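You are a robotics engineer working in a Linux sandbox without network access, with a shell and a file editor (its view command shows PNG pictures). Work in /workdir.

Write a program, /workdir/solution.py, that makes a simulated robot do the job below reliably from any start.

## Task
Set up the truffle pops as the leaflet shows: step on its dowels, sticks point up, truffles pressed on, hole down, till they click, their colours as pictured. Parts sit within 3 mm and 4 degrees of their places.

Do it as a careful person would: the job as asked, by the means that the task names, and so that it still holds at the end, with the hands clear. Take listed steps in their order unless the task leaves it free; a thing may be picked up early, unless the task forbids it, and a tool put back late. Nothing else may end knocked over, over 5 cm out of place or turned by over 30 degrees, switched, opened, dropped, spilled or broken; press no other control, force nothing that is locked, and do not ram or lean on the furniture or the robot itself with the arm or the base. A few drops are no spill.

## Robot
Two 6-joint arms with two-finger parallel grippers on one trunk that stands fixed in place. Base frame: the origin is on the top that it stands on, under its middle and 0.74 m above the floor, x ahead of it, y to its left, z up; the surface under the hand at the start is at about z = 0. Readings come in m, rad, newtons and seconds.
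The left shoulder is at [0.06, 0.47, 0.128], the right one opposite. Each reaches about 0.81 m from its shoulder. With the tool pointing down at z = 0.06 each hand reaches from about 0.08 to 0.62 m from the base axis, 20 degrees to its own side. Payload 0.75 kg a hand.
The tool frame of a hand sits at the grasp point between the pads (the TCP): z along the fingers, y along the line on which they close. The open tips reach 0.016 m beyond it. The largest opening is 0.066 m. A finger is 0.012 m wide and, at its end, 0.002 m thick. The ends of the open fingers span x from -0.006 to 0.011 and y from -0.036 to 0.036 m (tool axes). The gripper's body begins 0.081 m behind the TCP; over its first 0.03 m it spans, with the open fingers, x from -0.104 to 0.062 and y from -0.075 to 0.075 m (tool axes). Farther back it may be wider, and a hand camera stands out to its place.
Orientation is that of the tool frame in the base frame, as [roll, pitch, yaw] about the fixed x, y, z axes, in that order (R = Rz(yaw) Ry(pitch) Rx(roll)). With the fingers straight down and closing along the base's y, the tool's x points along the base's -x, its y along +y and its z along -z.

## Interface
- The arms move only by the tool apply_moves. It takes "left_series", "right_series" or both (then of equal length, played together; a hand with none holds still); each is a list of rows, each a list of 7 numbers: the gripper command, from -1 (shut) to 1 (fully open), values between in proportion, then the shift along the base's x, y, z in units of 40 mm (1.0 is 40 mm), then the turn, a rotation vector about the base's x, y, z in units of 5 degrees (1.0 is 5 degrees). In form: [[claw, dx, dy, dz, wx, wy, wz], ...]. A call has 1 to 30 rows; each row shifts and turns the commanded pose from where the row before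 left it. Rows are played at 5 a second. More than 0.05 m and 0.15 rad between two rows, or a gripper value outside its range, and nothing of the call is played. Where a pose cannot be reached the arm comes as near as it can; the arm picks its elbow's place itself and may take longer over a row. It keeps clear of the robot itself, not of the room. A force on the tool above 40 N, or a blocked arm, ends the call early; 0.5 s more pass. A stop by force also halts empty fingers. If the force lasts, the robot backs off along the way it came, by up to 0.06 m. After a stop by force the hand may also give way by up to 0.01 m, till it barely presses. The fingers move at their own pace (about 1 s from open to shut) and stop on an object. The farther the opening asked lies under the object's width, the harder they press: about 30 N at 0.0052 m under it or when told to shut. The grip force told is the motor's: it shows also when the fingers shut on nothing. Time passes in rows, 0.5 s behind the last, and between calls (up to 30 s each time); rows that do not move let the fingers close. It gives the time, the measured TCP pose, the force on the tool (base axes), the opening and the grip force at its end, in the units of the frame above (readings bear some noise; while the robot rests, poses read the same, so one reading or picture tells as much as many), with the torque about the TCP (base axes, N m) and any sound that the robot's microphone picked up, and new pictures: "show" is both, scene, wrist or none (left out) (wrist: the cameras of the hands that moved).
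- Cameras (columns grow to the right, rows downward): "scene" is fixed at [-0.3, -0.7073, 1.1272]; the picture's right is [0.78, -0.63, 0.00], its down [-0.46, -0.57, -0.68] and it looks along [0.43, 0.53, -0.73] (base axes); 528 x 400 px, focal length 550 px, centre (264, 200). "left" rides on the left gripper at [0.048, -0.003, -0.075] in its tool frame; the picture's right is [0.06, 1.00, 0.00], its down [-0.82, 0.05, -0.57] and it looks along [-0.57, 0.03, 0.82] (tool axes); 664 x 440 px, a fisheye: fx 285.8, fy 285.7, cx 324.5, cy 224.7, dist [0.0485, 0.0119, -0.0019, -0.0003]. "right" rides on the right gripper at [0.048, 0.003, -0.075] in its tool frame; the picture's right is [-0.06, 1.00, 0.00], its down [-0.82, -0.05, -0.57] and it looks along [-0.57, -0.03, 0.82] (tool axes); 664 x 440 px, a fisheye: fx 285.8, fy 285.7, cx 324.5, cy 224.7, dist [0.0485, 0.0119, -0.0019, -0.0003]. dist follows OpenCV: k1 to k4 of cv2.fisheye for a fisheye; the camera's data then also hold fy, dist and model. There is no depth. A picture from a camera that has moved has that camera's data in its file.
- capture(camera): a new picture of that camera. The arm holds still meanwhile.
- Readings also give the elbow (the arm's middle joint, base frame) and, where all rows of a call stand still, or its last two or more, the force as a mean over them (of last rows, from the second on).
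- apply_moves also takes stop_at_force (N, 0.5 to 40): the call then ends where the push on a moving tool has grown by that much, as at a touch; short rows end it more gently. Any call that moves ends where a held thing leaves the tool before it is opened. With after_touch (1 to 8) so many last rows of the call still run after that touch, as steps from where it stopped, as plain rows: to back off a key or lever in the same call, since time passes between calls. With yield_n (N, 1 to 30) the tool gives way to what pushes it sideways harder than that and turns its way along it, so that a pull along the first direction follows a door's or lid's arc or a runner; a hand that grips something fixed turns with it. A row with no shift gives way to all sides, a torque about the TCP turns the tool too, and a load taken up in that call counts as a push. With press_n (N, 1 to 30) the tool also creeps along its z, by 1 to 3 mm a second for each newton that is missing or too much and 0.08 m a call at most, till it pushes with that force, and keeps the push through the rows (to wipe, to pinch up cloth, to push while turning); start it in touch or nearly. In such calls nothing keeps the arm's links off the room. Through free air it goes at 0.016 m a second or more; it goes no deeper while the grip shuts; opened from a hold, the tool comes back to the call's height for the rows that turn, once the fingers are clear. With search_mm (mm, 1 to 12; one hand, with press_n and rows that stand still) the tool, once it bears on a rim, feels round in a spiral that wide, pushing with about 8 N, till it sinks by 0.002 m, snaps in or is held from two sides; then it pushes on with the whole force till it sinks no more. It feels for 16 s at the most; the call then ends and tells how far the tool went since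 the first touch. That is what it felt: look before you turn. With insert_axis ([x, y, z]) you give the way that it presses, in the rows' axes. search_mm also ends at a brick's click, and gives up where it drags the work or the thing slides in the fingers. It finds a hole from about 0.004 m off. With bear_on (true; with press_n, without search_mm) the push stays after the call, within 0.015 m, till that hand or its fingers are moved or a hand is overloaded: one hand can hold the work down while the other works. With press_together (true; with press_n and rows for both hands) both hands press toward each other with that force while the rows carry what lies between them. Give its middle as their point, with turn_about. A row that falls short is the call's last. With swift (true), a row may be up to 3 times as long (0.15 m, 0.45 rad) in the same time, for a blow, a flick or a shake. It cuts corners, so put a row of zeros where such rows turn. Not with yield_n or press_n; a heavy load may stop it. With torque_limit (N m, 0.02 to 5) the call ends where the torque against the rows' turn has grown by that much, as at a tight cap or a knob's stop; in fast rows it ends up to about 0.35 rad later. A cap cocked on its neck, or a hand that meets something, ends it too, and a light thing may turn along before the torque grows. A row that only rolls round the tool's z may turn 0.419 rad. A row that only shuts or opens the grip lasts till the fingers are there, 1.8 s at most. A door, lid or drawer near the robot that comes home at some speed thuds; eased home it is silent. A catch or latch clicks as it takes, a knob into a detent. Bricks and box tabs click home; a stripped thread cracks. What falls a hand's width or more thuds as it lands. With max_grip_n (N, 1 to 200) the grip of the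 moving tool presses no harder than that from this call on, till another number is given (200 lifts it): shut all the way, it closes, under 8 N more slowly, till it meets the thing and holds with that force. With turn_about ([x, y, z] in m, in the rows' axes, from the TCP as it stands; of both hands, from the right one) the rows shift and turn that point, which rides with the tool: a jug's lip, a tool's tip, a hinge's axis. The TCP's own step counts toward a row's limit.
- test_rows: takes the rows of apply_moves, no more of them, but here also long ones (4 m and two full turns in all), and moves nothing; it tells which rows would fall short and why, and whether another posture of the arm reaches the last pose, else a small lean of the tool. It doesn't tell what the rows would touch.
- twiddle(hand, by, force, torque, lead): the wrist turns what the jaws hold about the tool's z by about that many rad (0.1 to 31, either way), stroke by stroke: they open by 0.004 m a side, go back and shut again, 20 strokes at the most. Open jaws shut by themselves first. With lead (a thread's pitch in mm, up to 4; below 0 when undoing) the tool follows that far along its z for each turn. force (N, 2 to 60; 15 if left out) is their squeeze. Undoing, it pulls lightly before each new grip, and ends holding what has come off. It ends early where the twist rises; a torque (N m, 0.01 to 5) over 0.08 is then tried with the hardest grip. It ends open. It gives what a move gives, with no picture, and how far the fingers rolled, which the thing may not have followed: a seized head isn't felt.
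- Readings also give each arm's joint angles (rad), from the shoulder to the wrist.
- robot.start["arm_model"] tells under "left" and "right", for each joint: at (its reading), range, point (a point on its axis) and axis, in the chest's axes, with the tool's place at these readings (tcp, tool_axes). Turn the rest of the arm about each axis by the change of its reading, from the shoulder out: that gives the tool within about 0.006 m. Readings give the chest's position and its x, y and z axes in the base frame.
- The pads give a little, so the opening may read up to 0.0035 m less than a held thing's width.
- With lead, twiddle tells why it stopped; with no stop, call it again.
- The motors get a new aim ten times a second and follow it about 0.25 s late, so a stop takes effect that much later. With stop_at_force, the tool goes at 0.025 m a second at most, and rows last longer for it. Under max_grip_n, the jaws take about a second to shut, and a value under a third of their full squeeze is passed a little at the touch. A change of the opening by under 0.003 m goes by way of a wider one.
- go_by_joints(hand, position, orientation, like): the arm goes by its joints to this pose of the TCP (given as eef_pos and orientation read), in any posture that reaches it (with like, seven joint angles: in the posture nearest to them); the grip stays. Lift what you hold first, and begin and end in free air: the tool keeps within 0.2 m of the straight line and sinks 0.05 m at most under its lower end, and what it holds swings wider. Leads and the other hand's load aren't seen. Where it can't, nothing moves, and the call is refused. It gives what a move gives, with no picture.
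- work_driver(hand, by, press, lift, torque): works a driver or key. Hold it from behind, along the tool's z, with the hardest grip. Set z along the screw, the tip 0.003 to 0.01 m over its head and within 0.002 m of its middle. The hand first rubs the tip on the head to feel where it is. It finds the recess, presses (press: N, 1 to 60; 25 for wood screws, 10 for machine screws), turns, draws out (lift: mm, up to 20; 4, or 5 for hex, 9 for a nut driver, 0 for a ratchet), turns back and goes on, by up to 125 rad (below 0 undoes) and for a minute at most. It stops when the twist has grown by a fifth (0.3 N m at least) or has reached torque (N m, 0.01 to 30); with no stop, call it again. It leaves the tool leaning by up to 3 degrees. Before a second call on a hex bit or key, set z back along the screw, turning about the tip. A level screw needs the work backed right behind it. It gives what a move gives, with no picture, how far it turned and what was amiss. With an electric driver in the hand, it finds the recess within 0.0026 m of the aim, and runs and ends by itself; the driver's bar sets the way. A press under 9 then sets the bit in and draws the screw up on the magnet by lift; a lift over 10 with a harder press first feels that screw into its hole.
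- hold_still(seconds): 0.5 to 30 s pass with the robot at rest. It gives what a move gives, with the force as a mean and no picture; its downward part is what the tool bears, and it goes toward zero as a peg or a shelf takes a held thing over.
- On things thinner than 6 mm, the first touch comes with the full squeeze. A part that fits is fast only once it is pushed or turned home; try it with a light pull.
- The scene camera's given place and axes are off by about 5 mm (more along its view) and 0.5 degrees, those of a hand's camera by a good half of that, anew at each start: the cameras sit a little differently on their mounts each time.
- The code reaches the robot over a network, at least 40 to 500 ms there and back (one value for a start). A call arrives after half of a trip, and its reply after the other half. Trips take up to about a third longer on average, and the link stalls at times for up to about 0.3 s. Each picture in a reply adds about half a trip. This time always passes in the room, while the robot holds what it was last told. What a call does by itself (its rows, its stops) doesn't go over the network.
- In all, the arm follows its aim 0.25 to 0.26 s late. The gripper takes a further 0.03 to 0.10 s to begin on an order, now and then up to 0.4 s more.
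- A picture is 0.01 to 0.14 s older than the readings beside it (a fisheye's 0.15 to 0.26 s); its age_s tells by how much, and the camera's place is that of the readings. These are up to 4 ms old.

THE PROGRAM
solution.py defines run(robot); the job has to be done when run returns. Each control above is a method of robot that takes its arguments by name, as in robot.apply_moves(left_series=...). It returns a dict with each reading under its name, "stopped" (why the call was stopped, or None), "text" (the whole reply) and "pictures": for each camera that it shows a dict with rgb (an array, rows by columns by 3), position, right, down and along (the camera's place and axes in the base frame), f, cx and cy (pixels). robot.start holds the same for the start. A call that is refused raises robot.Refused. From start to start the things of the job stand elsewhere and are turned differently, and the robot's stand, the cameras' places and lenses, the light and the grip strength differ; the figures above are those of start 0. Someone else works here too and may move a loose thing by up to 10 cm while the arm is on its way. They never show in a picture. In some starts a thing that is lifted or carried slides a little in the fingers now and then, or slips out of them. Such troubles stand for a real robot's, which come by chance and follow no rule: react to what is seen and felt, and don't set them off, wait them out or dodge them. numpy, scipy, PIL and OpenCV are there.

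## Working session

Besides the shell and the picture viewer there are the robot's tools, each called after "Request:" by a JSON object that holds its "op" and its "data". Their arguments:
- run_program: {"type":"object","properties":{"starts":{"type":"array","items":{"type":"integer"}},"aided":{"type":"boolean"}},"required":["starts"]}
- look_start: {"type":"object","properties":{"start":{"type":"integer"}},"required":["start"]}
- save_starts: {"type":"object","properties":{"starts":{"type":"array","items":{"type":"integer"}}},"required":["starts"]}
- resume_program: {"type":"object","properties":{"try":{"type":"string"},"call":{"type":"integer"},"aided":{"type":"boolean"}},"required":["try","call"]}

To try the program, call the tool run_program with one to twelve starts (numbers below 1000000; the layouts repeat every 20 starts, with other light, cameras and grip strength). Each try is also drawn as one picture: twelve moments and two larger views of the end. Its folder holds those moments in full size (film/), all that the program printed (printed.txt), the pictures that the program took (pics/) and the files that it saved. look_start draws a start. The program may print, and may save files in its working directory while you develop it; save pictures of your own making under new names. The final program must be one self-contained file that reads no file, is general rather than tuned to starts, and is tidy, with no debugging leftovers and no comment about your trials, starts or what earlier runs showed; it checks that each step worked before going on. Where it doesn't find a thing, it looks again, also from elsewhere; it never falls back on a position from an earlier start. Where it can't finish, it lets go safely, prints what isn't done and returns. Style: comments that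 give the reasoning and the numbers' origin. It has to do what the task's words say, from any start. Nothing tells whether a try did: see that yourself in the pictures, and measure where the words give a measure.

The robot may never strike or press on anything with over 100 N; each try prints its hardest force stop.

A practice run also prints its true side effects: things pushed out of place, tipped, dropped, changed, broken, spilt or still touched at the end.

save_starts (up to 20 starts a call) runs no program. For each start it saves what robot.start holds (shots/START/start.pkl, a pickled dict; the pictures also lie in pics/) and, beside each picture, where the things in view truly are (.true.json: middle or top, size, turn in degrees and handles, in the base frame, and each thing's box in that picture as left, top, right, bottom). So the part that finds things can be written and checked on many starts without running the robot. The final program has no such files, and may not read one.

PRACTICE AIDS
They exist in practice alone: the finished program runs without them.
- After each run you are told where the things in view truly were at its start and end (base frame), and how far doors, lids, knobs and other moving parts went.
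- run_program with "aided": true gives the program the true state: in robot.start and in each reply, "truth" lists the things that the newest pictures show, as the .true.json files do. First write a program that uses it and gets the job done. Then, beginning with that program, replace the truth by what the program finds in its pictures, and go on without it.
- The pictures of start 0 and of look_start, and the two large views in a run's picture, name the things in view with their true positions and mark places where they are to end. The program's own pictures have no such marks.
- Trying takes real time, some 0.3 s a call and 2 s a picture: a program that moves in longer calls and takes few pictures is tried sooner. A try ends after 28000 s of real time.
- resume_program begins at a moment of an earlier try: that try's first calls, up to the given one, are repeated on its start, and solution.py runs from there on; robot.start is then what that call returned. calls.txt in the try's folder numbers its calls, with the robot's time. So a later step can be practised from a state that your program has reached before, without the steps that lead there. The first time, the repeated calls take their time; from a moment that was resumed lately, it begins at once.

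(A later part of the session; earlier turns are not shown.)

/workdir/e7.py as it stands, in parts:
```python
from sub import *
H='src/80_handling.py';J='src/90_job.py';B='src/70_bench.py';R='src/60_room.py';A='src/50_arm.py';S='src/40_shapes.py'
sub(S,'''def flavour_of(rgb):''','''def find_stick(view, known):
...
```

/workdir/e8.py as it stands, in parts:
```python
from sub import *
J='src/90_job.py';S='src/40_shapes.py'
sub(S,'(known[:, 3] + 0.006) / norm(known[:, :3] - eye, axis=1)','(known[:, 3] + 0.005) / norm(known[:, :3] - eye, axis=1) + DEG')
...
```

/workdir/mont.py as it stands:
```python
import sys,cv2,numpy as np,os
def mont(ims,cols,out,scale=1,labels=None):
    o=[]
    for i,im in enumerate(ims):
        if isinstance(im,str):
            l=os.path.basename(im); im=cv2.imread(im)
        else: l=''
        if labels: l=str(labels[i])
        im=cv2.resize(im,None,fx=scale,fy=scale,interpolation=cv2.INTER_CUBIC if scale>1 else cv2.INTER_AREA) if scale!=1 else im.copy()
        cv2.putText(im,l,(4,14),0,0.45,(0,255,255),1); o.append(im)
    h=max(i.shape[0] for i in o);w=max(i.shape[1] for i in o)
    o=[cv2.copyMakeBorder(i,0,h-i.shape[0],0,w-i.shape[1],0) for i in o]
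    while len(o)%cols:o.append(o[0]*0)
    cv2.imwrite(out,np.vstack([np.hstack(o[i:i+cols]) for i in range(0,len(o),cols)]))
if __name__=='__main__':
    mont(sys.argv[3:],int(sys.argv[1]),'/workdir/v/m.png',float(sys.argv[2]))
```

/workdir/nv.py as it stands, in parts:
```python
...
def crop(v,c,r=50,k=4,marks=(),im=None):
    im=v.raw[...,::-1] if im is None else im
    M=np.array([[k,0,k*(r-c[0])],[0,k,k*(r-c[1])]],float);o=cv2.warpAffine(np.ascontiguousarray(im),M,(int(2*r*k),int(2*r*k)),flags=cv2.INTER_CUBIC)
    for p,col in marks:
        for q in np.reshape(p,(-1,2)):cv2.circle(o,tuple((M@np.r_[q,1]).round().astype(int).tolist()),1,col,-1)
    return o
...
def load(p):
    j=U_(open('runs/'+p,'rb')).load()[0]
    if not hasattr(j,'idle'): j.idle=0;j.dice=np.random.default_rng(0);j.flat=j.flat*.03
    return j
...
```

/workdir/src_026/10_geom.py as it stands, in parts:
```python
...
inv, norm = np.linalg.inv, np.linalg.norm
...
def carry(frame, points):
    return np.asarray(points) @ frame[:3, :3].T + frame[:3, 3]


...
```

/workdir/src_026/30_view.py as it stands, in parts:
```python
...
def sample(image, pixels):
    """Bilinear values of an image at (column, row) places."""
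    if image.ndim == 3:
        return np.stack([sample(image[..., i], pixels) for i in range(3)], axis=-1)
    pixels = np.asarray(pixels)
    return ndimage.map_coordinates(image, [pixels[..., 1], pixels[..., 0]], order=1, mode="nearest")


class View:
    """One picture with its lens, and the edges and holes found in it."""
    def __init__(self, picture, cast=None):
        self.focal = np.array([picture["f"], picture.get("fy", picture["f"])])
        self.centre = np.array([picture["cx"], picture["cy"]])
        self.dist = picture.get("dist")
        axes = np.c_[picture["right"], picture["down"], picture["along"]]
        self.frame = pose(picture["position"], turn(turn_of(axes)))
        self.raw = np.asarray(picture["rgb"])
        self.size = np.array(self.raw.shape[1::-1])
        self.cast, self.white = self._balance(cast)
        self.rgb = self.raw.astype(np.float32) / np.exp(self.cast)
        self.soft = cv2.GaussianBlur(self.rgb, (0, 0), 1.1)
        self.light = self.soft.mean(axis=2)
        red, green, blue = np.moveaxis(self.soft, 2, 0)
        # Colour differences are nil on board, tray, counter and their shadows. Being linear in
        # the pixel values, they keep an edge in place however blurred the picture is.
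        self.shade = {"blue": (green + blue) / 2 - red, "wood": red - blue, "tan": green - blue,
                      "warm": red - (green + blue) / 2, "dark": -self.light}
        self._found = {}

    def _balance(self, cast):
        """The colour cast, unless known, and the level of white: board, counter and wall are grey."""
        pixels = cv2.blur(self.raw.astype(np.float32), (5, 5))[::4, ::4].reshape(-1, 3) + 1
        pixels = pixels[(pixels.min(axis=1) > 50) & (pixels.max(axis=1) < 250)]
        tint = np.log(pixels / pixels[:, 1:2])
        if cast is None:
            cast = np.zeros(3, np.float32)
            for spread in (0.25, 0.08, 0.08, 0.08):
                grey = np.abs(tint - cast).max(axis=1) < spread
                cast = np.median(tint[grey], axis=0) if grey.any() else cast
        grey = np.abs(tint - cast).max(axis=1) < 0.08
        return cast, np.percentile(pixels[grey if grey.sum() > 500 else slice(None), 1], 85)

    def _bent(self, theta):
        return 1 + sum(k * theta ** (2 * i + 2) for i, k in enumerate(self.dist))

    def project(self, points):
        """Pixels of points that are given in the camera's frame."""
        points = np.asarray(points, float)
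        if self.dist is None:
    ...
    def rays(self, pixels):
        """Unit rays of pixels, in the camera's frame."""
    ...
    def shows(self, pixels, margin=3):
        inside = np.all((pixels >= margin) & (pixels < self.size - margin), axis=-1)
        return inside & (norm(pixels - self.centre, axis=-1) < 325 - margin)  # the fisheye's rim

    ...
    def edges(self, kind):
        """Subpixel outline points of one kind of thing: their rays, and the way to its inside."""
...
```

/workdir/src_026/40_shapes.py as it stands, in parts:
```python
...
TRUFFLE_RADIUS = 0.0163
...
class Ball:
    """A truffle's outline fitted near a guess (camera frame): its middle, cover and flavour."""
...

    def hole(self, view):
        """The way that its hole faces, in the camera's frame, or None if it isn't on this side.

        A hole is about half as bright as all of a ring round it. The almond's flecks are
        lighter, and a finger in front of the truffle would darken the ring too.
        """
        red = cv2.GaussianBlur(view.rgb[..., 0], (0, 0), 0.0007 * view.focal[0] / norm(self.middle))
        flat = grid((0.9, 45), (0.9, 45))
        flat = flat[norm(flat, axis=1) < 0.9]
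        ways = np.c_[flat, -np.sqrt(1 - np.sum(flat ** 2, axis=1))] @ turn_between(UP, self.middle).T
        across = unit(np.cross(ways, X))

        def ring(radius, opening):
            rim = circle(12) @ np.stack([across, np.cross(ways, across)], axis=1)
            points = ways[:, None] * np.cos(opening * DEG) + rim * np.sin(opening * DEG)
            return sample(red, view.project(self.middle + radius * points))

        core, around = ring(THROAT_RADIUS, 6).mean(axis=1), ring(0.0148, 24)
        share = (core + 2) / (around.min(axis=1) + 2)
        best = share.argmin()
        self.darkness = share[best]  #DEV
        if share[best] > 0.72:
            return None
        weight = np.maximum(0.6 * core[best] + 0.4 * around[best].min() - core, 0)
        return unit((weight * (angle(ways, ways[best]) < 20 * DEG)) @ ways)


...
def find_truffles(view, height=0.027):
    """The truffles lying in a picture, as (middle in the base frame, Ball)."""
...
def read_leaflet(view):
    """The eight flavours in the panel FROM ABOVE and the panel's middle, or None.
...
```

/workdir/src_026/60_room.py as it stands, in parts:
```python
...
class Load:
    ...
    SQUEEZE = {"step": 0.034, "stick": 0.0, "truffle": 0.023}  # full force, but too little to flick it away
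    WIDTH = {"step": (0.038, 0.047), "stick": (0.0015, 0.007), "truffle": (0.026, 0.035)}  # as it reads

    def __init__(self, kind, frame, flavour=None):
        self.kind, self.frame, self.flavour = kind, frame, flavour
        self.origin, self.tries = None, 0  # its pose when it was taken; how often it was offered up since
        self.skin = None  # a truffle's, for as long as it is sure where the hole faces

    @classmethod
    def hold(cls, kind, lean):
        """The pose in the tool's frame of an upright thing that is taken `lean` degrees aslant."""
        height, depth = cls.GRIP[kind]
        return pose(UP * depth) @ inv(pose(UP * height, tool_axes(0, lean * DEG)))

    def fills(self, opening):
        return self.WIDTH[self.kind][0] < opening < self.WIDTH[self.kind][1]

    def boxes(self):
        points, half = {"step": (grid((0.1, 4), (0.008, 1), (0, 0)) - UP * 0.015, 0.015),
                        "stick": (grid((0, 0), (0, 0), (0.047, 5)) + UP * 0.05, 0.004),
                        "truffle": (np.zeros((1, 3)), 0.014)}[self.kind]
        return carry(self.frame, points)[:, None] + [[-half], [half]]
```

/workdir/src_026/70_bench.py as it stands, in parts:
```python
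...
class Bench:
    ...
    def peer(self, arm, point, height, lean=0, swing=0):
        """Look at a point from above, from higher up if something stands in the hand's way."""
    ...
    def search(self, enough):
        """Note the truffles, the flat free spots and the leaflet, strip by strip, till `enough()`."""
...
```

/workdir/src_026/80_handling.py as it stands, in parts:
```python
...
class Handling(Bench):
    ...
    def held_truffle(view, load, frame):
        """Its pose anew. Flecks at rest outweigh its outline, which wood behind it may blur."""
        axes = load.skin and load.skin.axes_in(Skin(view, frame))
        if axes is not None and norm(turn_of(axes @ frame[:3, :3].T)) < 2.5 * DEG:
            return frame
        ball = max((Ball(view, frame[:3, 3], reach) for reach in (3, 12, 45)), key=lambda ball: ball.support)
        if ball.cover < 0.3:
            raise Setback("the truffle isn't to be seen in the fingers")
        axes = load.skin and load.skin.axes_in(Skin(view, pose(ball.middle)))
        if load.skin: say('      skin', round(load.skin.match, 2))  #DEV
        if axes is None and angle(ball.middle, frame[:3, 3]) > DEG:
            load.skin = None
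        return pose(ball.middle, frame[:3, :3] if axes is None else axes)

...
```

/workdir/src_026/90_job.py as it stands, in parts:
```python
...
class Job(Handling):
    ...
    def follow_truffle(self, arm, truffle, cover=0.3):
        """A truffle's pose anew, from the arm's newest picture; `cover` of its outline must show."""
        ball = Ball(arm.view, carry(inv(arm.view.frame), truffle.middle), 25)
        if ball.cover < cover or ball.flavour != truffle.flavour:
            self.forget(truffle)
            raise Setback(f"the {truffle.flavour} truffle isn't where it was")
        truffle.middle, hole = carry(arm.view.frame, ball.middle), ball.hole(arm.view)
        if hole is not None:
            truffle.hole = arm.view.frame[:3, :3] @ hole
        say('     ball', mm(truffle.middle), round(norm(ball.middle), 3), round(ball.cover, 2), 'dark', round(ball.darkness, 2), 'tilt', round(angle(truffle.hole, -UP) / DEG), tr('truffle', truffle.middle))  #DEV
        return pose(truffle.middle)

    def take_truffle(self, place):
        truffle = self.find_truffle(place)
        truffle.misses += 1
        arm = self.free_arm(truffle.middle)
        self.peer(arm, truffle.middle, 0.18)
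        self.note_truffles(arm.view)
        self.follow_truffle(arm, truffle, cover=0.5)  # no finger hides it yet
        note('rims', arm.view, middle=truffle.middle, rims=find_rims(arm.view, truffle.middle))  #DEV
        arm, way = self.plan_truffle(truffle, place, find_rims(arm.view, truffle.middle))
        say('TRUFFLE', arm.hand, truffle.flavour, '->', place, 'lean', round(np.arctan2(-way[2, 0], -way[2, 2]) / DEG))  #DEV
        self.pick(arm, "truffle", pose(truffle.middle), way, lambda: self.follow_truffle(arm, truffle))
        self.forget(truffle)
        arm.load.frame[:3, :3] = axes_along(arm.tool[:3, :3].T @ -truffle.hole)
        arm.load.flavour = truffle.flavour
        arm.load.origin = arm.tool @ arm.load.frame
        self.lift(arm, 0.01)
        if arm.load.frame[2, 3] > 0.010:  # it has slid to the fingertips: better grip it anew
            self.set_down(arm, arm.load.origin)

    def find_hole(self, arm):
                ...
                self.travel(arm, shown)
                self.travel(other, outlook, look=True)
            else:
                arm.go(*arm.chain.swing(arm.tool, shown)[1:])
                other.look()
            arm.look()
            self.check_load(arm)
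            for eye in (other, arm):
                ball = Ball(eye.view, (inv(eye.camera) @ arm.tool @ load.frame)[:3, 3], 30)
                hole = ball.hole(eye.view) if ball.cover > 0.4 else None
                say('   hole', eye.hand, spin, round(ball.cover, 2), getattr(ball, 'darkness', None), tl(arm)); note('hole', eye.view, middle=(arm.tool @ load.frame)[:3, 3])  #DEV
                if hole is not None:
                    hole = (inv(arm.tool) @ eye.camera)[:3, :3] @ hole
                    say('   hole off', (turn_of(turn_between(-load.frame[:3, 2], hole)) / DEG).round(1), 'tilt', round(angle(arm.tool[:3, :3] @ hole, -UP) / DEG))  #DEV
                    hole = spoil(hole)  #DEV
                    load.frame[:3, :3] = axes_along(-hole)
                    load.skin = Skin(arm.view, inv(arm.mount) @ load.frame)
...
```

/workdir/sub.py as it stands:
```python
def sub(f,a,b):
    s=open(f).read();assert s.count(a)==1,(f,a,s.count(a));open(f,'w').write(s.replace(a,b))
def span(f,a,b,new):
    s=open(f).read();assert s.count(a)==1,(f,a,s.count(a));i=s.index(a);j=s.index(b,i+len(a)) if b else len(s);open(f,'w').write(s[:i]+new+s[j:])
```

View /workdir/v/m.png

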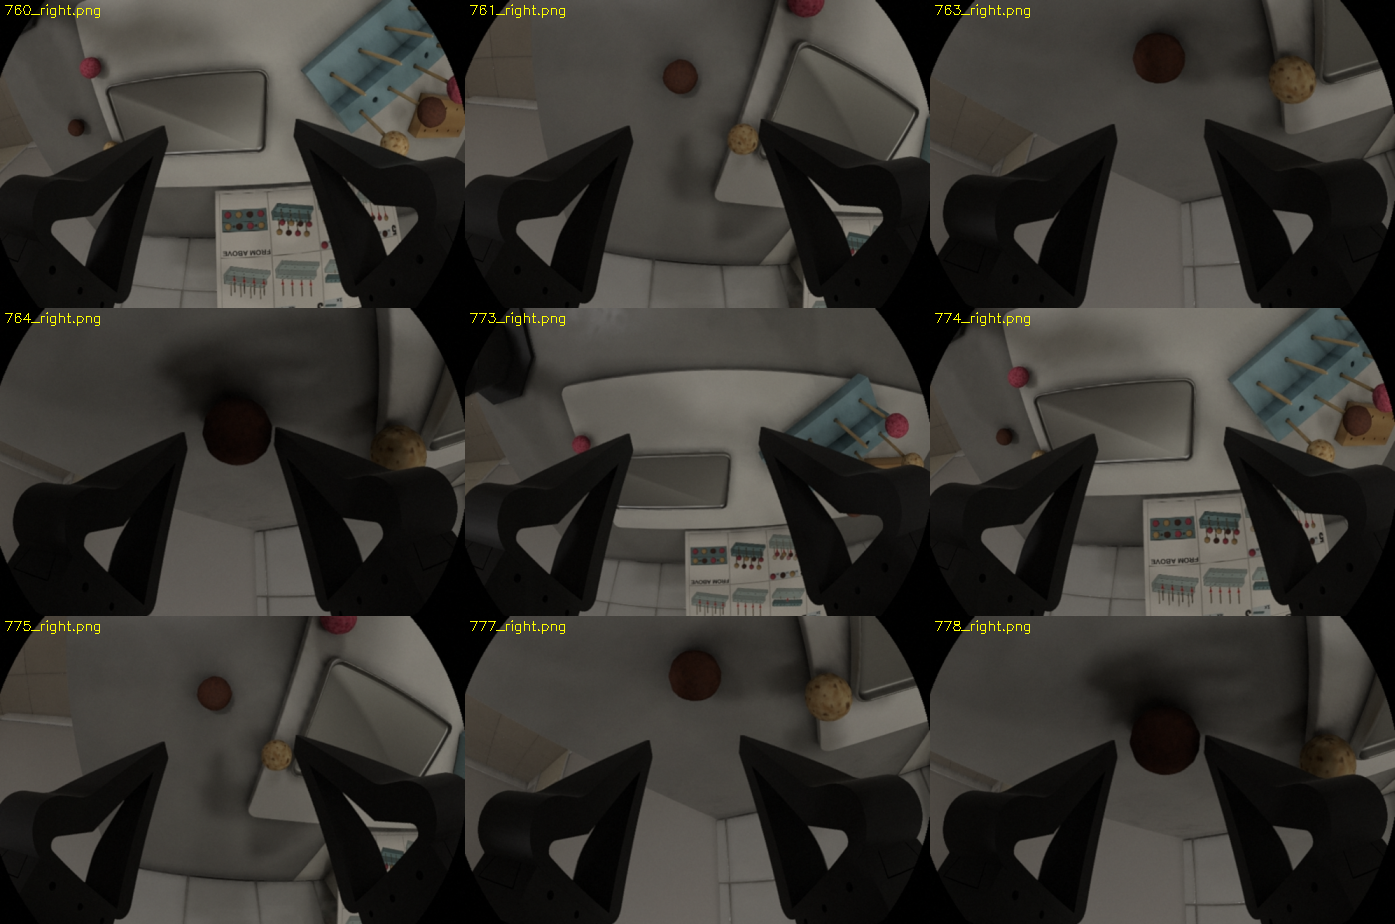

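```bash
cd /workdir && sed -n 105,135p src/30_view.py; cat > pv.py <<'E'
from nv import *
import glob,json
_c={}
def PV(f):
    def pic(f):
        p=json.load(open(f[:-3]+'json'));p['rgb']=cv2.imread(f)[...,::-1];return p
    d,n=f.rsplit('/',1);cam=n.split('_')[1];f0=d+'/000_'+cam
    if f0 not in _c:_c[f0]=View(pic(f0)).cast
    return View(pic(f),_c[f0])
E
cat > t1.py <<'E'
from pv import *
for n,px,r in (('761',(308,108),24),('763',(327,83),37),('764',(338,175),49),('778',(335,178),49)):
    v=PV(f'runs/028_start136/pics/{n}_right.png')
    b=Ball(v,v.rays(px)*TRUFFLE_RADIUS/np.sin(r/v.focal[0]),25)
    print(n,v.cast,v.white,b.cover,b.flavour,sample(v.soft,np.array([px])),sample(v.shade['warm'],np.array([px])))
E
python3 t1.py
```

```text
    def edges(self, kind):
        """Subpixel outline points of one kind of thing: their rays, and the way to its inside."""
        if kind not in self._found:
            slope = np.dstack([cv2.Sobel(self.shade[kind], -1, 1, 0),
                               cv2.Sobel(self.shade[kind], -1, 0, 1)]) / 8
            steep = np.hypot(slope[..., 0], slope[..., 1])
            rows, columns = np.nonzero(steep > (4.0 if kind == "dark" else 1.8))  # over the grain
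            places, inward = np.c_[columns, rows].astype(float), unit(slope[rows, columns])
            before, here, after = (sample(steep, places + k * inward) for k in (-1, 0, 1))
            crest = (here > before) & (here >= after) & self.shows(places, 5)
            shift = 0.5 * (before - after) / np.minimum(before - 2 * here + after, -1e-6)
            places, inward = (places + inward * shift[:, None])[crest], inward[crest]
            inner, outer = places + 3 * inward, places - 4 * inward
            if kind == "dark":
                keep = sample(self.light, inner) < 0.4 * self.white
            else:
                # An edge against something black is a finger's outline, not the thing's. Only
                # truffles are seen against the deep shadow under the hand.
                keep = sample(self.light, outer) > (0.08 if kind == "warm" else 0.25) * self.white
                keep &= sample(self.tint(kind), inner) > 0.12
                outside = sample(self.tint(kind), outer)
                keep &= np.abs(outside) < 0.09 if kind == "blue" else outside < 0.16
            rays = self.rays(places[keep])
            self._found[kind] = rays, unit(self.rays((places + inward)[keep]) - rays)
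        return self._found[kind]

    def holes(self):
        """Rays to the dark spots that have blue all round them."""
        if "holes" not in self._found:
            green = cv2.GaussianBlur(self.rgb[..., 1], (0, 0), 0.7)
            depth = 1 - green / (cv2.morphologyEx(green, cv2.MORPH_CLOSE, np.ones((45, 45))) + 1)
761 [ 0.04  0.   -0.08] 95.48 1.0 cocoa [[49.01 31.26 26.  ]] [20.38]
763 [ 0.04  0.   -0.08] 93.92 1.0 cocoa [[27.23 15.6  10.95]] [13.95]
764 [ 0.04  0.   -0.08] 90.24 0.2916666666666667 cocoa [[16.82  7.45  5.47]] [10.36]
778 [ 0.04  0.   -0.08] 92.04601 0.2916666666666667 cocoa [[16.82  7.68  5.  ]] [10.48]
```

```bash
cd /workdir && cat > t1.py <<'E'
from pv import *
for d in sorted(glob.glob('runs/02[78]_*')):
    o=[]
    for cam in('left','right'):
        v=PV(sorted(glob.glob(d+f'/pics/*{cam}.png'))[3])
        s=np.hypot(cv2.Sobel(v.shade['warm'],-1,1,0),cv2.Sobel(v.shade['warm'],-1,0,1))/8
        ok=v.shows(np.dstack(np.meshgrid(range(664),range(440))),10)
        o+=[round(v.white),np.percentile(s[ok&(v.light<25)],[50,95]).round(2),np.percentile(s[ok&(v.light>.6*v.white)],50).round(2)]
    print(d,*o)
E
python3 t1.py; ls runs/028_start137/pics/*.png | sed 's/.*\///;s/.png//;s/_left/L/;s/_right/r/' | tail -230 | tr '\n' ' '
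```

```text
runs/027_start119 221 [0.34 0.86] 0.41 214 [0.18 0.45] 0.25
runs/027_start120 220 [0.35 0.75] 0.4 199 [0.29 0.61] 0.34
runs/027_start123 188 [0.16 0.4 ] 0.2 191 [0.14 0.31] 0.19
runs/027_start126 179 [0.17 0.38] 0.22 194 [0.14 0.3 ] 0.21
runs/027_start127 164 [0.25 0.53] 0.29 187 [0.15 0.33] 0.22
runs/027_start128 173 [0.34 0.71] 0.41 154 [0.13 0.29] 0.17
runs/027_start129 188 [0.27 0.58] 0.31 164 [0.12 0.28] 0.17
runs/027_start130 168 [0.14 0.31] 0.2 168 [0.29 0.62] 0.34
runs/027_start131 210 [0.14 0.32] 0.19 210 [0.15 0.39] 0.21
runs/027_start132 232 [0.12 0.27] 0.22 223 [0.12 0.29] 0.2
runs/027_start133 191 [0.14 0.34] 0.17 188 [0.16 0.37] 0.21
runs/027_start134 213 [0.16 0.38] 0.2 205 [0.13 0.29] 0.21
runs/028_start135 204 [0.22 0.51] 0.28 209 [0.16 0.4 ] 0.21
runs/028_start136 213 [0.24 0.54] 0.29 102 [0.15 0.35] 0.18
runs/028_start137 194 [0.37 0.83] 0.42 192 [0.16 0.61] 0.27
runs/028_start138 179 [0.14 0.32] 0.17 218 [0.34 0.71] 0.43
runs/028_start139 185 [0.15 0.34] 0.18 184 [0.14 0.3 ] 0.2
runs/028_start141 210 [0.21 0.47] 0.29 148 [0.3  0.63] 0.35
runs/028_start142 195 [0.14 0.34] 0.19 162 [0.23 0.48] 0.27
runs/028_start143 228 [0.14 0.35] 0.2 175 [0.18 0.38] 0.23
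runs/028_start144 238 [0.35 0.77] 0.45 229 [0.25 0.57] 0.32
runs/028_start145 211 [0.23 0.48] 0.34 163 [0.13 0.36] 0.17
runs/028_start150 167 [0.14 0.32] 0.2 198 [0.31 0.66] 0.36
runs/028_start155 183 [0.13 0.3 ] 0.18 191 [0.15 0.34] 0.2
250L 251L 252L 253L 254L 255L 258L 259L 260L 261L 262L 265L 266L 268L 269L 270L 271L 272L 273L 274L 275L 279L 281r 282r 283r 284r 285r 286r 287r 291L 292L 293L 294L 295L 296L 297L 299r 302r 308L 311r 313r 314r 316r 317r 319r 321L 322r 324r 334r 336r 339L 340L 341L 342L 344L 346r 348L 350L 352L 353L 354L 356L 357L 358L 361L 363r 366L 367L 368L 369L 371L 373r 374L 376L 379L 380L 381L 382L 385L 387L 389L 390L 391L 392L 394L 396r 397L 400L 402L 403L 404L 405L 408L 410r 412r 413r 414r 415r 418r 421L 422r 424r 426r 427r 428r 429r 430r 433r 435r 442L 444r 446r 447r 448r 449r 451r 453L 454r 457r 466r 468L 470L 471L 472L 473L 474L 475L 477L 480r 482L 484L 486L 487L 488L 489L 490L 493L 495r 497r 498r 499r 500r 501r 503r 507L 508r 510r 512r 513r 514r 515r 516r 517r 520r 523r 526r 527r 529r 530r 531r 532r 534r 536L 537r 539r 548r 550r 552r 553r 554r 555r 557r 560L 561r 563L 564r 567L 568r 570r 580r 582r 584r 585r 586r 588r 590r 592L 593r 595r 597r 598r 599r 602r 604r 610L 612r 613r 620L 622r 623r 629L 631r 632r 638L 640r 641r 648L 650r 651r 657L 659r 660r 666L 668r 669r 672r 673r 674r 675r 676r 678r 680L 681r 683r 685r 686r 687r 688r 691r 693L 
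```

```bash
cd /workdir && cat > t1.py <<'E'
from pv import *
import re
seen={}
for d in sorted(glob.glob('runs/*/pics')+glob.glob('shots/*/pics')):
    s=int(re.search(r'(\d+)/pics',d).group(1))
    if s in seen or len(glob.glob(d+'/000_*.png'))<3:continue
    o=[]
    for cam in('left','right','scene'):
        v=PV(d+f'/000_{cam}.png');o+=[v.white,np.percentile(v.raw[::4,::4,1],90)]
    seen[s]=o
A=np.array(list(seen.values()));print(len(A));print(np.percentile(A,[0,2,5,10,25,50,75,100],axis=0).round())
print([(s,np.round(o)) for s,o in seen.items() if min(o)<135])
E
python3 t1.py;  python3 mont.py 3 0.7 $(for n in 612 613 622 623 659 660 668 669 672; do ls runs/028_start137/pics/${n}_right.png; done)
```

```text
121
[[138. 137. 113. 111. 127. 131.]
 [153. 150. 154. 153. 137. 142.]
 [160. 158. 161. 157. 141. 146.]
 [167. 164. 168. 166. 144. 149.]
 [176. 174. 182. 180. 151. 157.]
 [189. 186. 197. 194. 164. 169.]
 [205. 204. 208. 206. 178. 187.]
 [230. 255. 235. 255. 211. 234.]]
[(43, array([167., 164., 177., 175., 127., 131.])), (136, array([203., 199., 113., 111., 128., 133.]))]
```

View /workdir/v/m.png

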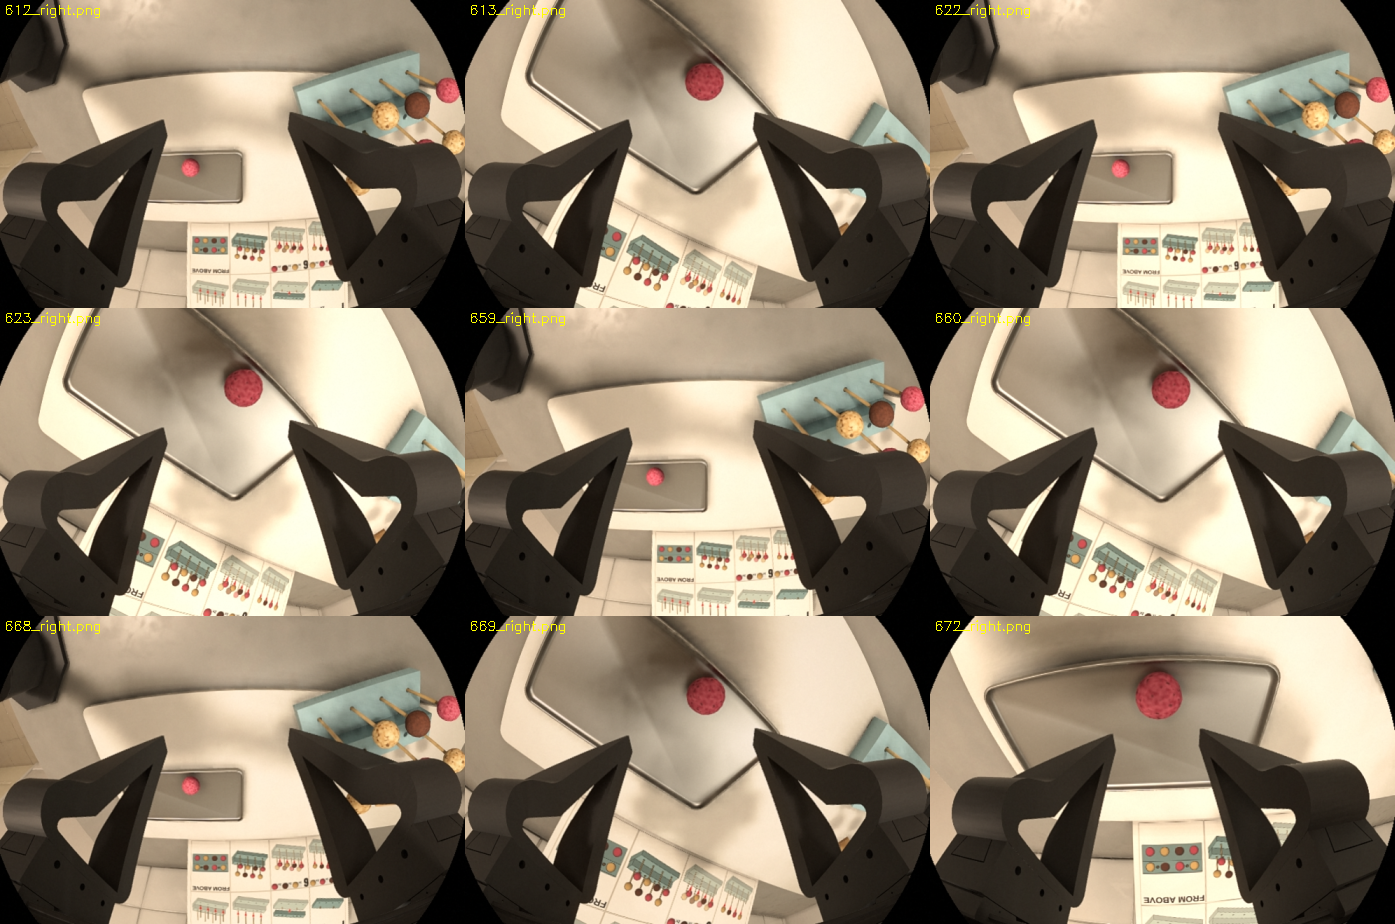

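```bash
cd /workdir && cat > t1.py <<'E'
from pv import *
for n in ('612','613','622','623','660','669'):
    v=PV(f'runs/028_start137/pics/{n}_right.png')
    print(n,v.cast,v.white,View._balance(v,None),[(m,b.flavour,round(b.cover,2),carry(v.frame,b.middle)[2].round(3)) for m,b in find_truffles(v)])
v=PV('runs/028_start137/pics/613_right.png')
b=Ball(v,v.rays((342,117))*TRUFFLE_RADIUS/np.sin(27/v.focal[0]),25);print(b.cover,b.flavour,carry(v.frame,b.middle))
from mont import mont
v0=PV('runs/028_start137/pics/000_right.png')
def tint(v):return cv2.applyColorMap(np.uint8(np.clip(128+v.tint('warm')*600,0,255)),cv2.COLORMAP_JET)
mont([crop(v,(342,117),55,4,[(v.project(v.edges('warm')[0]),(0,255,0))]),tint(v),v0.raw[...,::-1],tint(v0)],2,'v/m.png',.8)
E
python3 t1.py
```

```text
612 [ 0.11  0.   -0.17] 202.32 (array([ 0.12,  0.  , -0.17], dtype=float32), np.float32(202.36801)) [(array([ 0.34, -0.17,  0.03]), 'raspberry', 1.0, np.float64(0.018))]
613 [ 0.11  0.   -0.17] 202.32 (array([ 0.12,  0.  , -0.17], dtype=float32), np.float32(202.28)) [(array([ 0.34, -0.17,  0.03]), 'raspberry', 0.83, np.float64(0.031))]
622 [ 0.11  0.   -0.17] 205.48 (array([ 0.12,  0.  , -0.17], dtype=float32), np.float32(205.0)) [(array([ 0.34, -0.17,  0.03]), 'raspberry', 1.0, np.float64(0.019))]
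623 [ 0.11  0.   -0.17] 206.494 (array([ 0.12,  0.  , -0.17], dtype=float32), np.float32(205.32)) [(array([ 0.34, -0.17,  0.03]), 'raspberry', 0.83, np.float64(0.031))]
660 [ 0.11  0.   -0.17] 205.68 (array([ 0.12,  0.  , -0.17], dtype=float32), np.float32(205.16)) [(array([ 0.34, -0.17,  0.03]), 'raspberry', 0.83, np.float64(0.031))]
669 [ 0.11  0.   -0.17] 223.36 (array([ 0.11,  0.  , -0.16], dtype=float32), np.float32(223.362)) [(array([ 0.34, -0.17,  0.03]), 'raspberry', 0.83, np.float64(0.032))]
0.4166666666666667 raspberry [ 0.34 -0.18  0.05]
```

View /workdir/v/m.png

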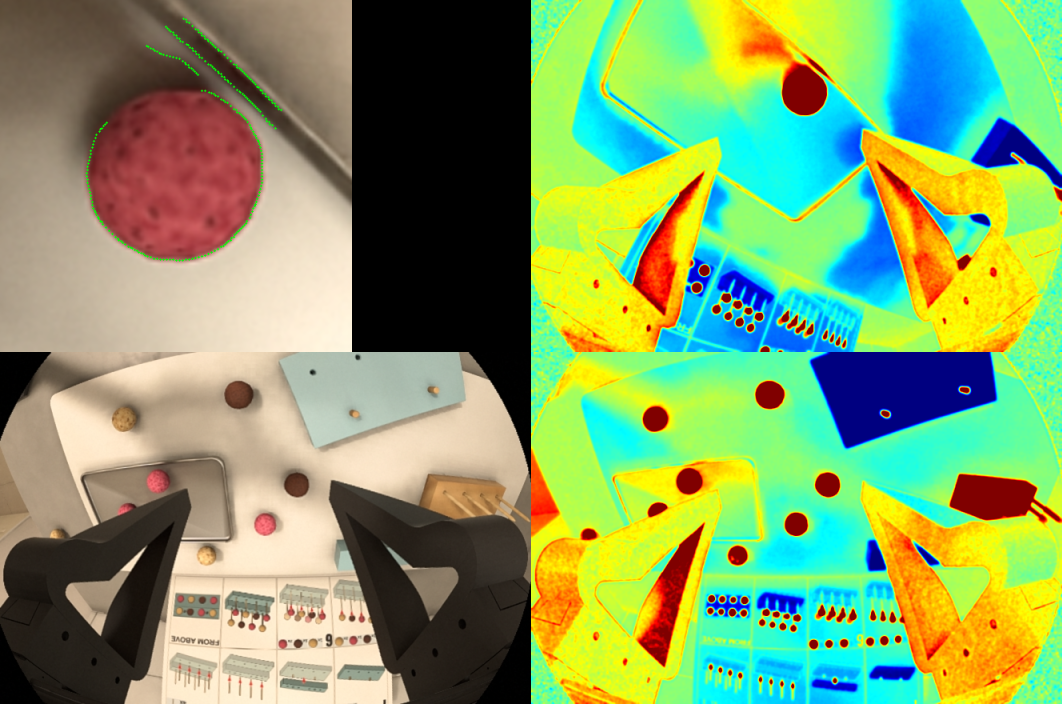

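```bash
cd /workdir && grep -H " ball " runs/02[157]_*/log.txt | sed 's/.*start\([0-9]*\).*\] \(0\.[0-9]*\) \([01]\.[0-9]*\) dark.*/\3 \1 \2/' | sort -n | awk '{c[$1]++} NR<=12{print} END{for(k in c)print "n",k,c[k]}' | sort | tr '\n' ';'; echo; cat > t1.py <<'E'
from pv import *
for f in sorted(glob.glob('runs/028_start137/pics/0*t.png')):
    if 'scene' in f: continue
    v=PV(f);r=read_leaflet(v);print(f[-13:-4],r and ''.join(x[0] for x in r[0]),end='; ')
E
python3 t1.py
```

```text
0.38 109 0.099;0.42 104 0.078;0.46 109 0.098;0.46 111 0.092;0.46 129 0.088;0.5 101 0.094;0.5 102 0.091;0.5 102 0.16;0.5 109 0.083;0.5 109 0.1;0.5 111 0.092;0.5 129 0.09;n 0.38 1;n 0.42 1;n 0.46 3;n 0.5 7;n 0.54 13;n 0.58 12;n 0.62 9;n 0.67 5;n 0.71 21;n 0.75 64;n 0.79 116;n 0.83 160;n 0.88 64;n 0.92 50;n 0.96 65;n 1.0 1406;
/000_left None; 000_right None; /002_left None; 005_right None; /007_left None; /008_left None; /012_left None; /013_left None; /014_left None; /016_left None; 019_right None; 021_right None; 022_right None; 024_right None; 026_right None; 027_right None; 029_right None; 030_right None; 032_right None; 033_right None; /036_left None; /038_left None; /039_left None; /041_left None; /042_left None; /044_left None; /045_left None; /050_left None; 052_right None; /054_left None; /055_left None; /057_left None; /059_left None; /060_left None; /062_left None; 065_right None; 066_right None; 068_right None; 069_right arcarcar; /073_left None; /075_left None; /076_left None; /077_left None; /078_left None; /079_left None; /082_left None; /083_left None; /085_left None; /087_left None; /088_left None; /089_left None; /090_left None; /093_left None; /096_left None; /097_left None; /098_left None; /099_left None; 
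```

```bash
cd /workdir && cat > t1.py <<'E'
from pv import *
from mont import mont
def tint(v,k):return cv2.applyColorMap(np.uint8(np.clip(128+v.tint(k)*600,0,255)),cv2.COLORMAP_JET)
I=[]
for n in ('026_right','027_right','029_right','039_left'):
    v=PV(f'runs/028_start137/pics/{n}.png')
    m=np.dstack([v.tint('blue')>.09,v.tint('blue')>.06,v.tint('warm')>.1]).astype(np.uint8)*255
    I+=[v.raw[...,::-1],m]
mont(I,2,'v/m.png',.75)
E
python3 t1.py
```

```text
(no output)
```

View /workdir/v/m.png

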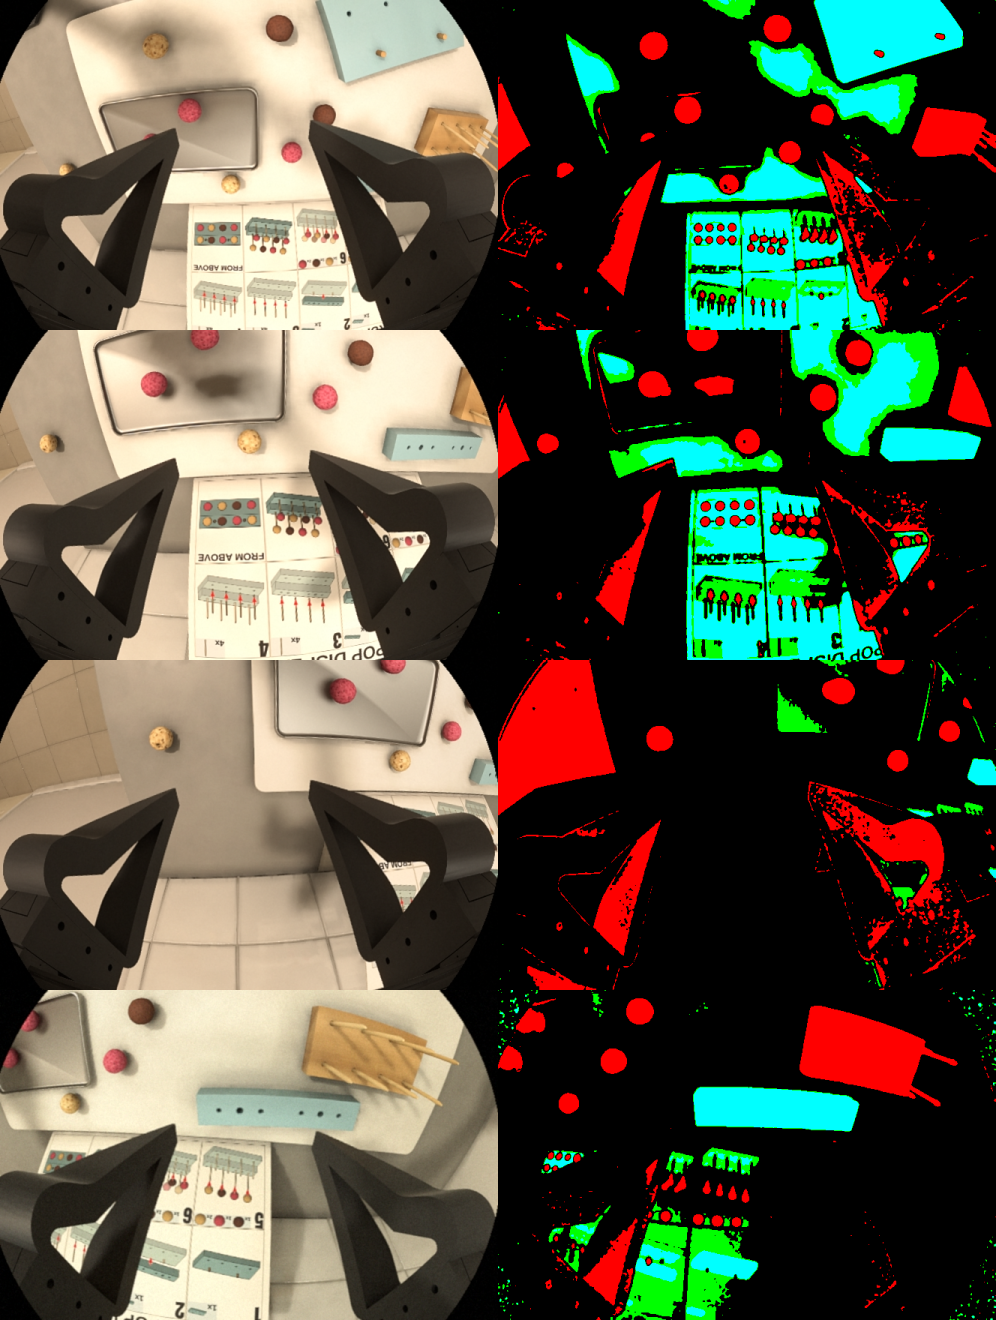

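```bash
cd /workdir && cat > e.py <<'E'
from sub import *
f='src/30_view.py'
sub(f,'''        self.rgb = self.raw.astype(np.float32) / np.exp(self.cast)
''','''        balanced = self.raw.astype(np.float32) / np.exp(self.cast)
        # A clipped channel counts as bright as the others, or glare would get a colour of its own.
        self.rgb = np.where(self.raw > 247, balanced.max(axis=2, keepdims=True), balanced)
''')
span(f,'''    def _balance(self, cast):''','''    def _bent''','''    def _balance(self, cast):
        """The colour cast, unless known, and the level of white: board, counter and wall are grey.

        A camera's dimness counts toward its cast, so that white comes to a level of 185 at least.
        """
        pixels = cv2.blur(self.raw.astype(np.float32), (5, 5))[::4, ::4].reshape(-1, 3) + 1
        dimness = np.log(min(np.percentile(pixels[:, 1], 90) / 185, 1)) if cast is None else cast[1]
        pixels = pixels[pixels.max(axis=1) < 250] / np.exp(dimness)
        pixels = pixels[pixels.min(axis=1) > 50]
        tint = np.log(pixels / pixels[:, 1:2]) + dimness
        if cast is None:
            cast = np.full(3, dimness)
            for spread in (0.25, 0.08, 0.08, 0.08):
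                grey = np.abs(tint - cast).max(axis=1) < spread
                cast = np.median(tint[grey], axis=0) if grey.any() else cast
        grey = np.abs(tint - cast).max(axis=1) < 0.08
        return np.float32(cast), np.percentile(pixels[grey if grey.sum() > 500 else slice(None), 1], 85)

''')
f='src/40_shapes.py'
sub(f,'''    def hole(self, view):
''','''    @classmethod
    def best(cls, view, guess, reach):
        """A wide search may catch on edges near by and a narrow one may miss, so several are tried."""
        return max((cls(view, guess, pixels) for pixels in (3, 12, reach)), key=lambda ball: ball.support)

    def hole(self, view):
''')
sub('src/80_handling.py','''max((Ball(view, frame[:3, 3], reach) for reach in (3, 12, 45)), key=lambda ball: ball.support)''','''Ball.best(view, frame[:3, 3], 45)''')
f='src/90_job.py'
sub(f,'''Ball(arm.view, carry(inv(arm.view.frame), truffle.middle), 25)''','''Ball.best(arm.view, carry(inv(arm.view.frame), truffle.middle), 25)''')
sub(f,'''Ball(eye.view, (inv(eye.camera) @ arm.tool @ load.frame)[:3, 3], 30)''','''Ball.best(eye.view, (inv(eye.camera) @ arm.tool @ load.frame)[:3, 3], 30)''')
sub(f,'''        self.peer(arm, truffle.middle, 0.18)
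''','''        self.peer(arm, truffle.middle, 0.18, swing=self.dice.uniform(-1, 1) * min(8 * self.idle, 35))
''')
E
python3 e.py && python3 build.py; grep -n "Ball(" src/*.py; grep -n "\.raw\|\.white\|cast" src/[4-9]*.py dev.py | cut -c1-170; sed -n 400,562p src/90_job.py | grep -v '#DEV$'
```

```text
src/40_shapes.py:341:        ball = Ball(view, guess, 5)
src/90_job.py:551:            ball = Ball(view, carry(inv(view.frame), self.pop(place)[:3, 3]), 20)
src/40_shapes.py:88:    grey = (sample(view.light, pixels) > 0.3 * view.white) & (sample(view.tint("warm"), pixels) < 0.12)
src/40_shapes.py:154:    foot = contrast(view.shade["tan"] / (0.4 * view.white), feet + near * STICK_RADIUS, unit(np.cross(side, feet)))
src/40_shapes.py:190:    ridge *= sample(view.light, pixels) > 0.2 * view.white
src/50_arm.py:137:        self.cast = self.view.cast
src/50_arm.py:197:            self.view = View(reply["pictures"][self.hand], self.cast)
src/70_bench.py:193:        glare = sample(arm.view.raw.max(axis=2), pixels) >= 250  # which bleaches wood, too
dev.py:32:    with open('notes.pkl', 'ab') as f: pickle.dump(dict(tag=tag, id=view.id, frame=view.frame, cast=view.cast, lens=view.lens, **kw), f)
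                if spin is not None:
                    merit += taking + comfort[i] - 0.05 * angle(hole, -hold[:3, 2])
                    plans.append((merit, rest @ spin @ inv(hold) @ arm.load.frame))
        return self.best_of(plans, "there is no room to lay the truffle down")[0]

    def lay_down(self, arm, place=None):
        """Lay a held truffle down with its hole as low as can be, to be gripped anew."""
        rest, load = self.plan_rest(arm, place), arm.load
        self.park(self.other(arm))
        self.travel(arm, raised(rest, 0.05) @ inv(load.frame), look=True)
        self.check_load(arm)
        self.set_down(arm, rest)

    def set_down(self, arm, rest):
        """Lower a truffle till it sinks no more, be it on tray, board or counter, and let go."""
        load = arm.load
        tool = rest @ inv(load.frame)
        tips_first = rest[2, 3] - 0.015 - lowest(tool, hand_boxes(arm.opening))  # if it sits deep in the fingers
        tool = raised(tool, max(tips_first, 0))
        arm.go(raised(tool, 0.018), pace=0.012)
        arm.sink(0.008, look=False)
        stalls = 0
        for _ in range(10):
            before = arm.reading[2, 3]
            arm.sink(0.004, look=False)
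            stalls = stalls + 1 if before - arm.reading[2, 3] < 0.0015 else 0
            if stalls >= (1 if arm.tool[2, 3] < tool[2, 3] + 0.008 else 2):  # higher up, one may be mere friction
                break
        lying = arm.tool @ load.frame
        hole = -UP if angle(lying[:3, 2], UP) < 22 * DEG else -lying[:3, 2]  # it tips onto the hole's rim
        self.truffles.append(Truffle(lying[:3, 3], load.flavour, hole))
        self.truffles[-1].misses = -1  # it is the one to go on with
        self.let_go(arm)

    def press(self, arm, place, spin):
        """Set the held truffle on the point of a stick and press it home."""
        def seat(offset=(0, 0, 0)):
            return self.pop(place) @ pose(offset) @ spin

        load, facing = arm.load, arm.load.frame[:3, 2]
        self.hover(arm, seat, 0.06)
        point = self.point_of(arm, place)
        if load.skin is None or angle(facing, load.frame[:3, 2]) > 4 * DEG:
            return  # it has turned on the way, so the hand needs a new plan
        arm.go(raised(seat(point), 0.03) @ inv(load.frame), pace=0.012)
        self.pending = place
        arm.clicked = self.other(arm).clicked = False
        self.thread(arm, lambda: seat(point), TRUFFLE_RADIUS)
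        self.click_home(arm, place)

    def impaled(self, arm):
        """Whether the held truffle is well down its stick.

        It then stays there if it is let go, but might take the stick along if it were lifted.
        """
        off = inv(self.pop(self.pending)) @ arm.tool @ arm.load.frame
        return arm.clicked or -0.004 < off[2, 3] < 0.009 * off[2, 2] and norm(off[:3, 3]) < 0.013

    def click_home(self, arm, place):
        """Push the truffle down its stick till it clicks, and let go.

        Most click under a light push, once they are square on the stick. If one doesn't, the
        fingers let it find its own way there and take hold afresh; then the pushes add up to 16 N.
        """
        def seat():
            return self.pop(place)

        for newtons, afresh in ((1.5, False), (3, True), (4, True), (4, False), (4, False), (4, False)):
            off = inv(seat()) @ arm.tool @ arm.load.frame
            height, cocked = off[2, 3], angle(off[:3, 2], UP) > 10 * DEG
            if not self.impaled(arm) and (cocked or newtons > 3 or height < 0):
                raise Setback("the truffle doesn't go down its stick")
            if not arm.clicked and self.impaled(arm) and (cocked or afresh):
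                self.loosen(arm)
                height = self.height_over(arm, seat, 0)
            if arm.clicked:
                break
            arm.sink(max(height, 0), newtons)
            self.height_over(arm, seat, 0)
        self.topped.add(place)
        self.let_go(arm)
        if arm.clicked:
            self.pending = None
            self.silent.discard(place)
        self.belief.touched("stand")
        self.watch(arm, "stand")

    def loosen(self, arm):
        """Open the fingers round a truffle that is on its stick, and take hold where it comes to rest."""
        load, grip = arm.load, UP * Load.GRIP["truffle"][1]
        load.skin = None
        arm.ease()
        arm.set_grip(arm.opening + 0.008, look=True)
        for _ in range(2):
            miss = (arm.mount @ self.held_truffle(arm.view, load, inv(arm.mount) @ load.frame))[:3, 3] - grip
            load.frame = pose(grip, axes_along(arm.tool[2, :3]))
            if norm(miss[[0, 2]]) < 0.003:
                break
            arm.go(arm.tool @ pose(miss), pace=0.003, look=True, free=False)
        arm.set_grip(Load.SQUEEZE["truffle"], look=True)

    def press_again(self):
        """A truffle has left the fingers over its stick. If it sits there unclicked, grip and press it."""
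        place = self.pending
        if not self.seen_topped({place}):
            self.topped.discard(place)
            self.pending, self.stray = None, True
            raise Setback(f"the truffle isn't on the stick at place {place + 1}")
        hopeless = place in self.topped and self.idle > 5
        self.topped.add(place)
        if any(arm.clicked for arm in self.arms):
            self.pending = None
        elif hopeless:
            self.silent.add(place)
            self.pending = None
        else:
            holds = [Load.hold("truffle", lean) for lean in (5, 12, 20, 28)]
            plans = [(*self.turn_for_pop(arm, place, hold), arm, hold) for arm in self.arms for hold in holds]
            spin, arm, hold = self.best_of(plans, f"no hand reaches place {place + 1}")
            truffle = Truffle(self.pop(place)[:3, 3], self.flavours[place])
            way = pose(axes=self.pop(place)[:3, :3]) @ spin @ inv(hold)
            self.pick(arm, "truffle", pose(truffle.middle), way, lambda: self.follow_truffle(arm, truffle))
            arm.load.flavour = truffle.flavour
            self.height_over(arm, lambda: self.pop(place), 0)
            self.click_home(arm, place)

    def top_stick(self):
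        self.topped.discard(self.pending)  # if a place is still pending, its truffle is back in the hand
        arm, self.pending = self.carrier("truffle"), None
        place = max(self.due(self.topped), key=lambda place: self.pop(place)[1, 3])
        if arm is None:
            self.take_truffle(place)
            return
        merit, spin = self.turn_for_pop(arm, place, arm.load.frame) if arm.load.skin or self.find_hole(arm) else NO_WAY
        if merit + 0.003 <= self.least_merit(arm, place) or arm.load.flavour != self.flavours[place]:
            self.lay_down(arm, place)
        else:
            self.press(arm, place, spin)

    # -- from start to end ------------------------------------------------------

    def seen_topped(self, places):
        """Those of these places on whose stick a truffle of the right flavour is seen."""
        def stands(view, place):
            ball = Ball(view, carry(inv(view.frame), self.pop(place)[:3, 3]), 20)
            # The holes' play lets a pop lean by 4 mm, and its size tells its height to about 5.
            near = norm(carry(view.frame, ball.middle) - self.pop(place)[:3, 3]) < 0.014
            return ball.cover > 0.3 and ball.flavour == self.flavours[place] and near

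        unseen = places
        for swing, place in itertools.product((0, 50), (5, 2, 0, 7, 1, 6, 3, 4)):
            if place in unseen:
                arm = self.free_arm(self.pop(place)[:3, 3])
                self.peer(arm, self.pop(place)[:3, 3], 0.16, swing=swing)
                self.watch(arm, "stand")
```

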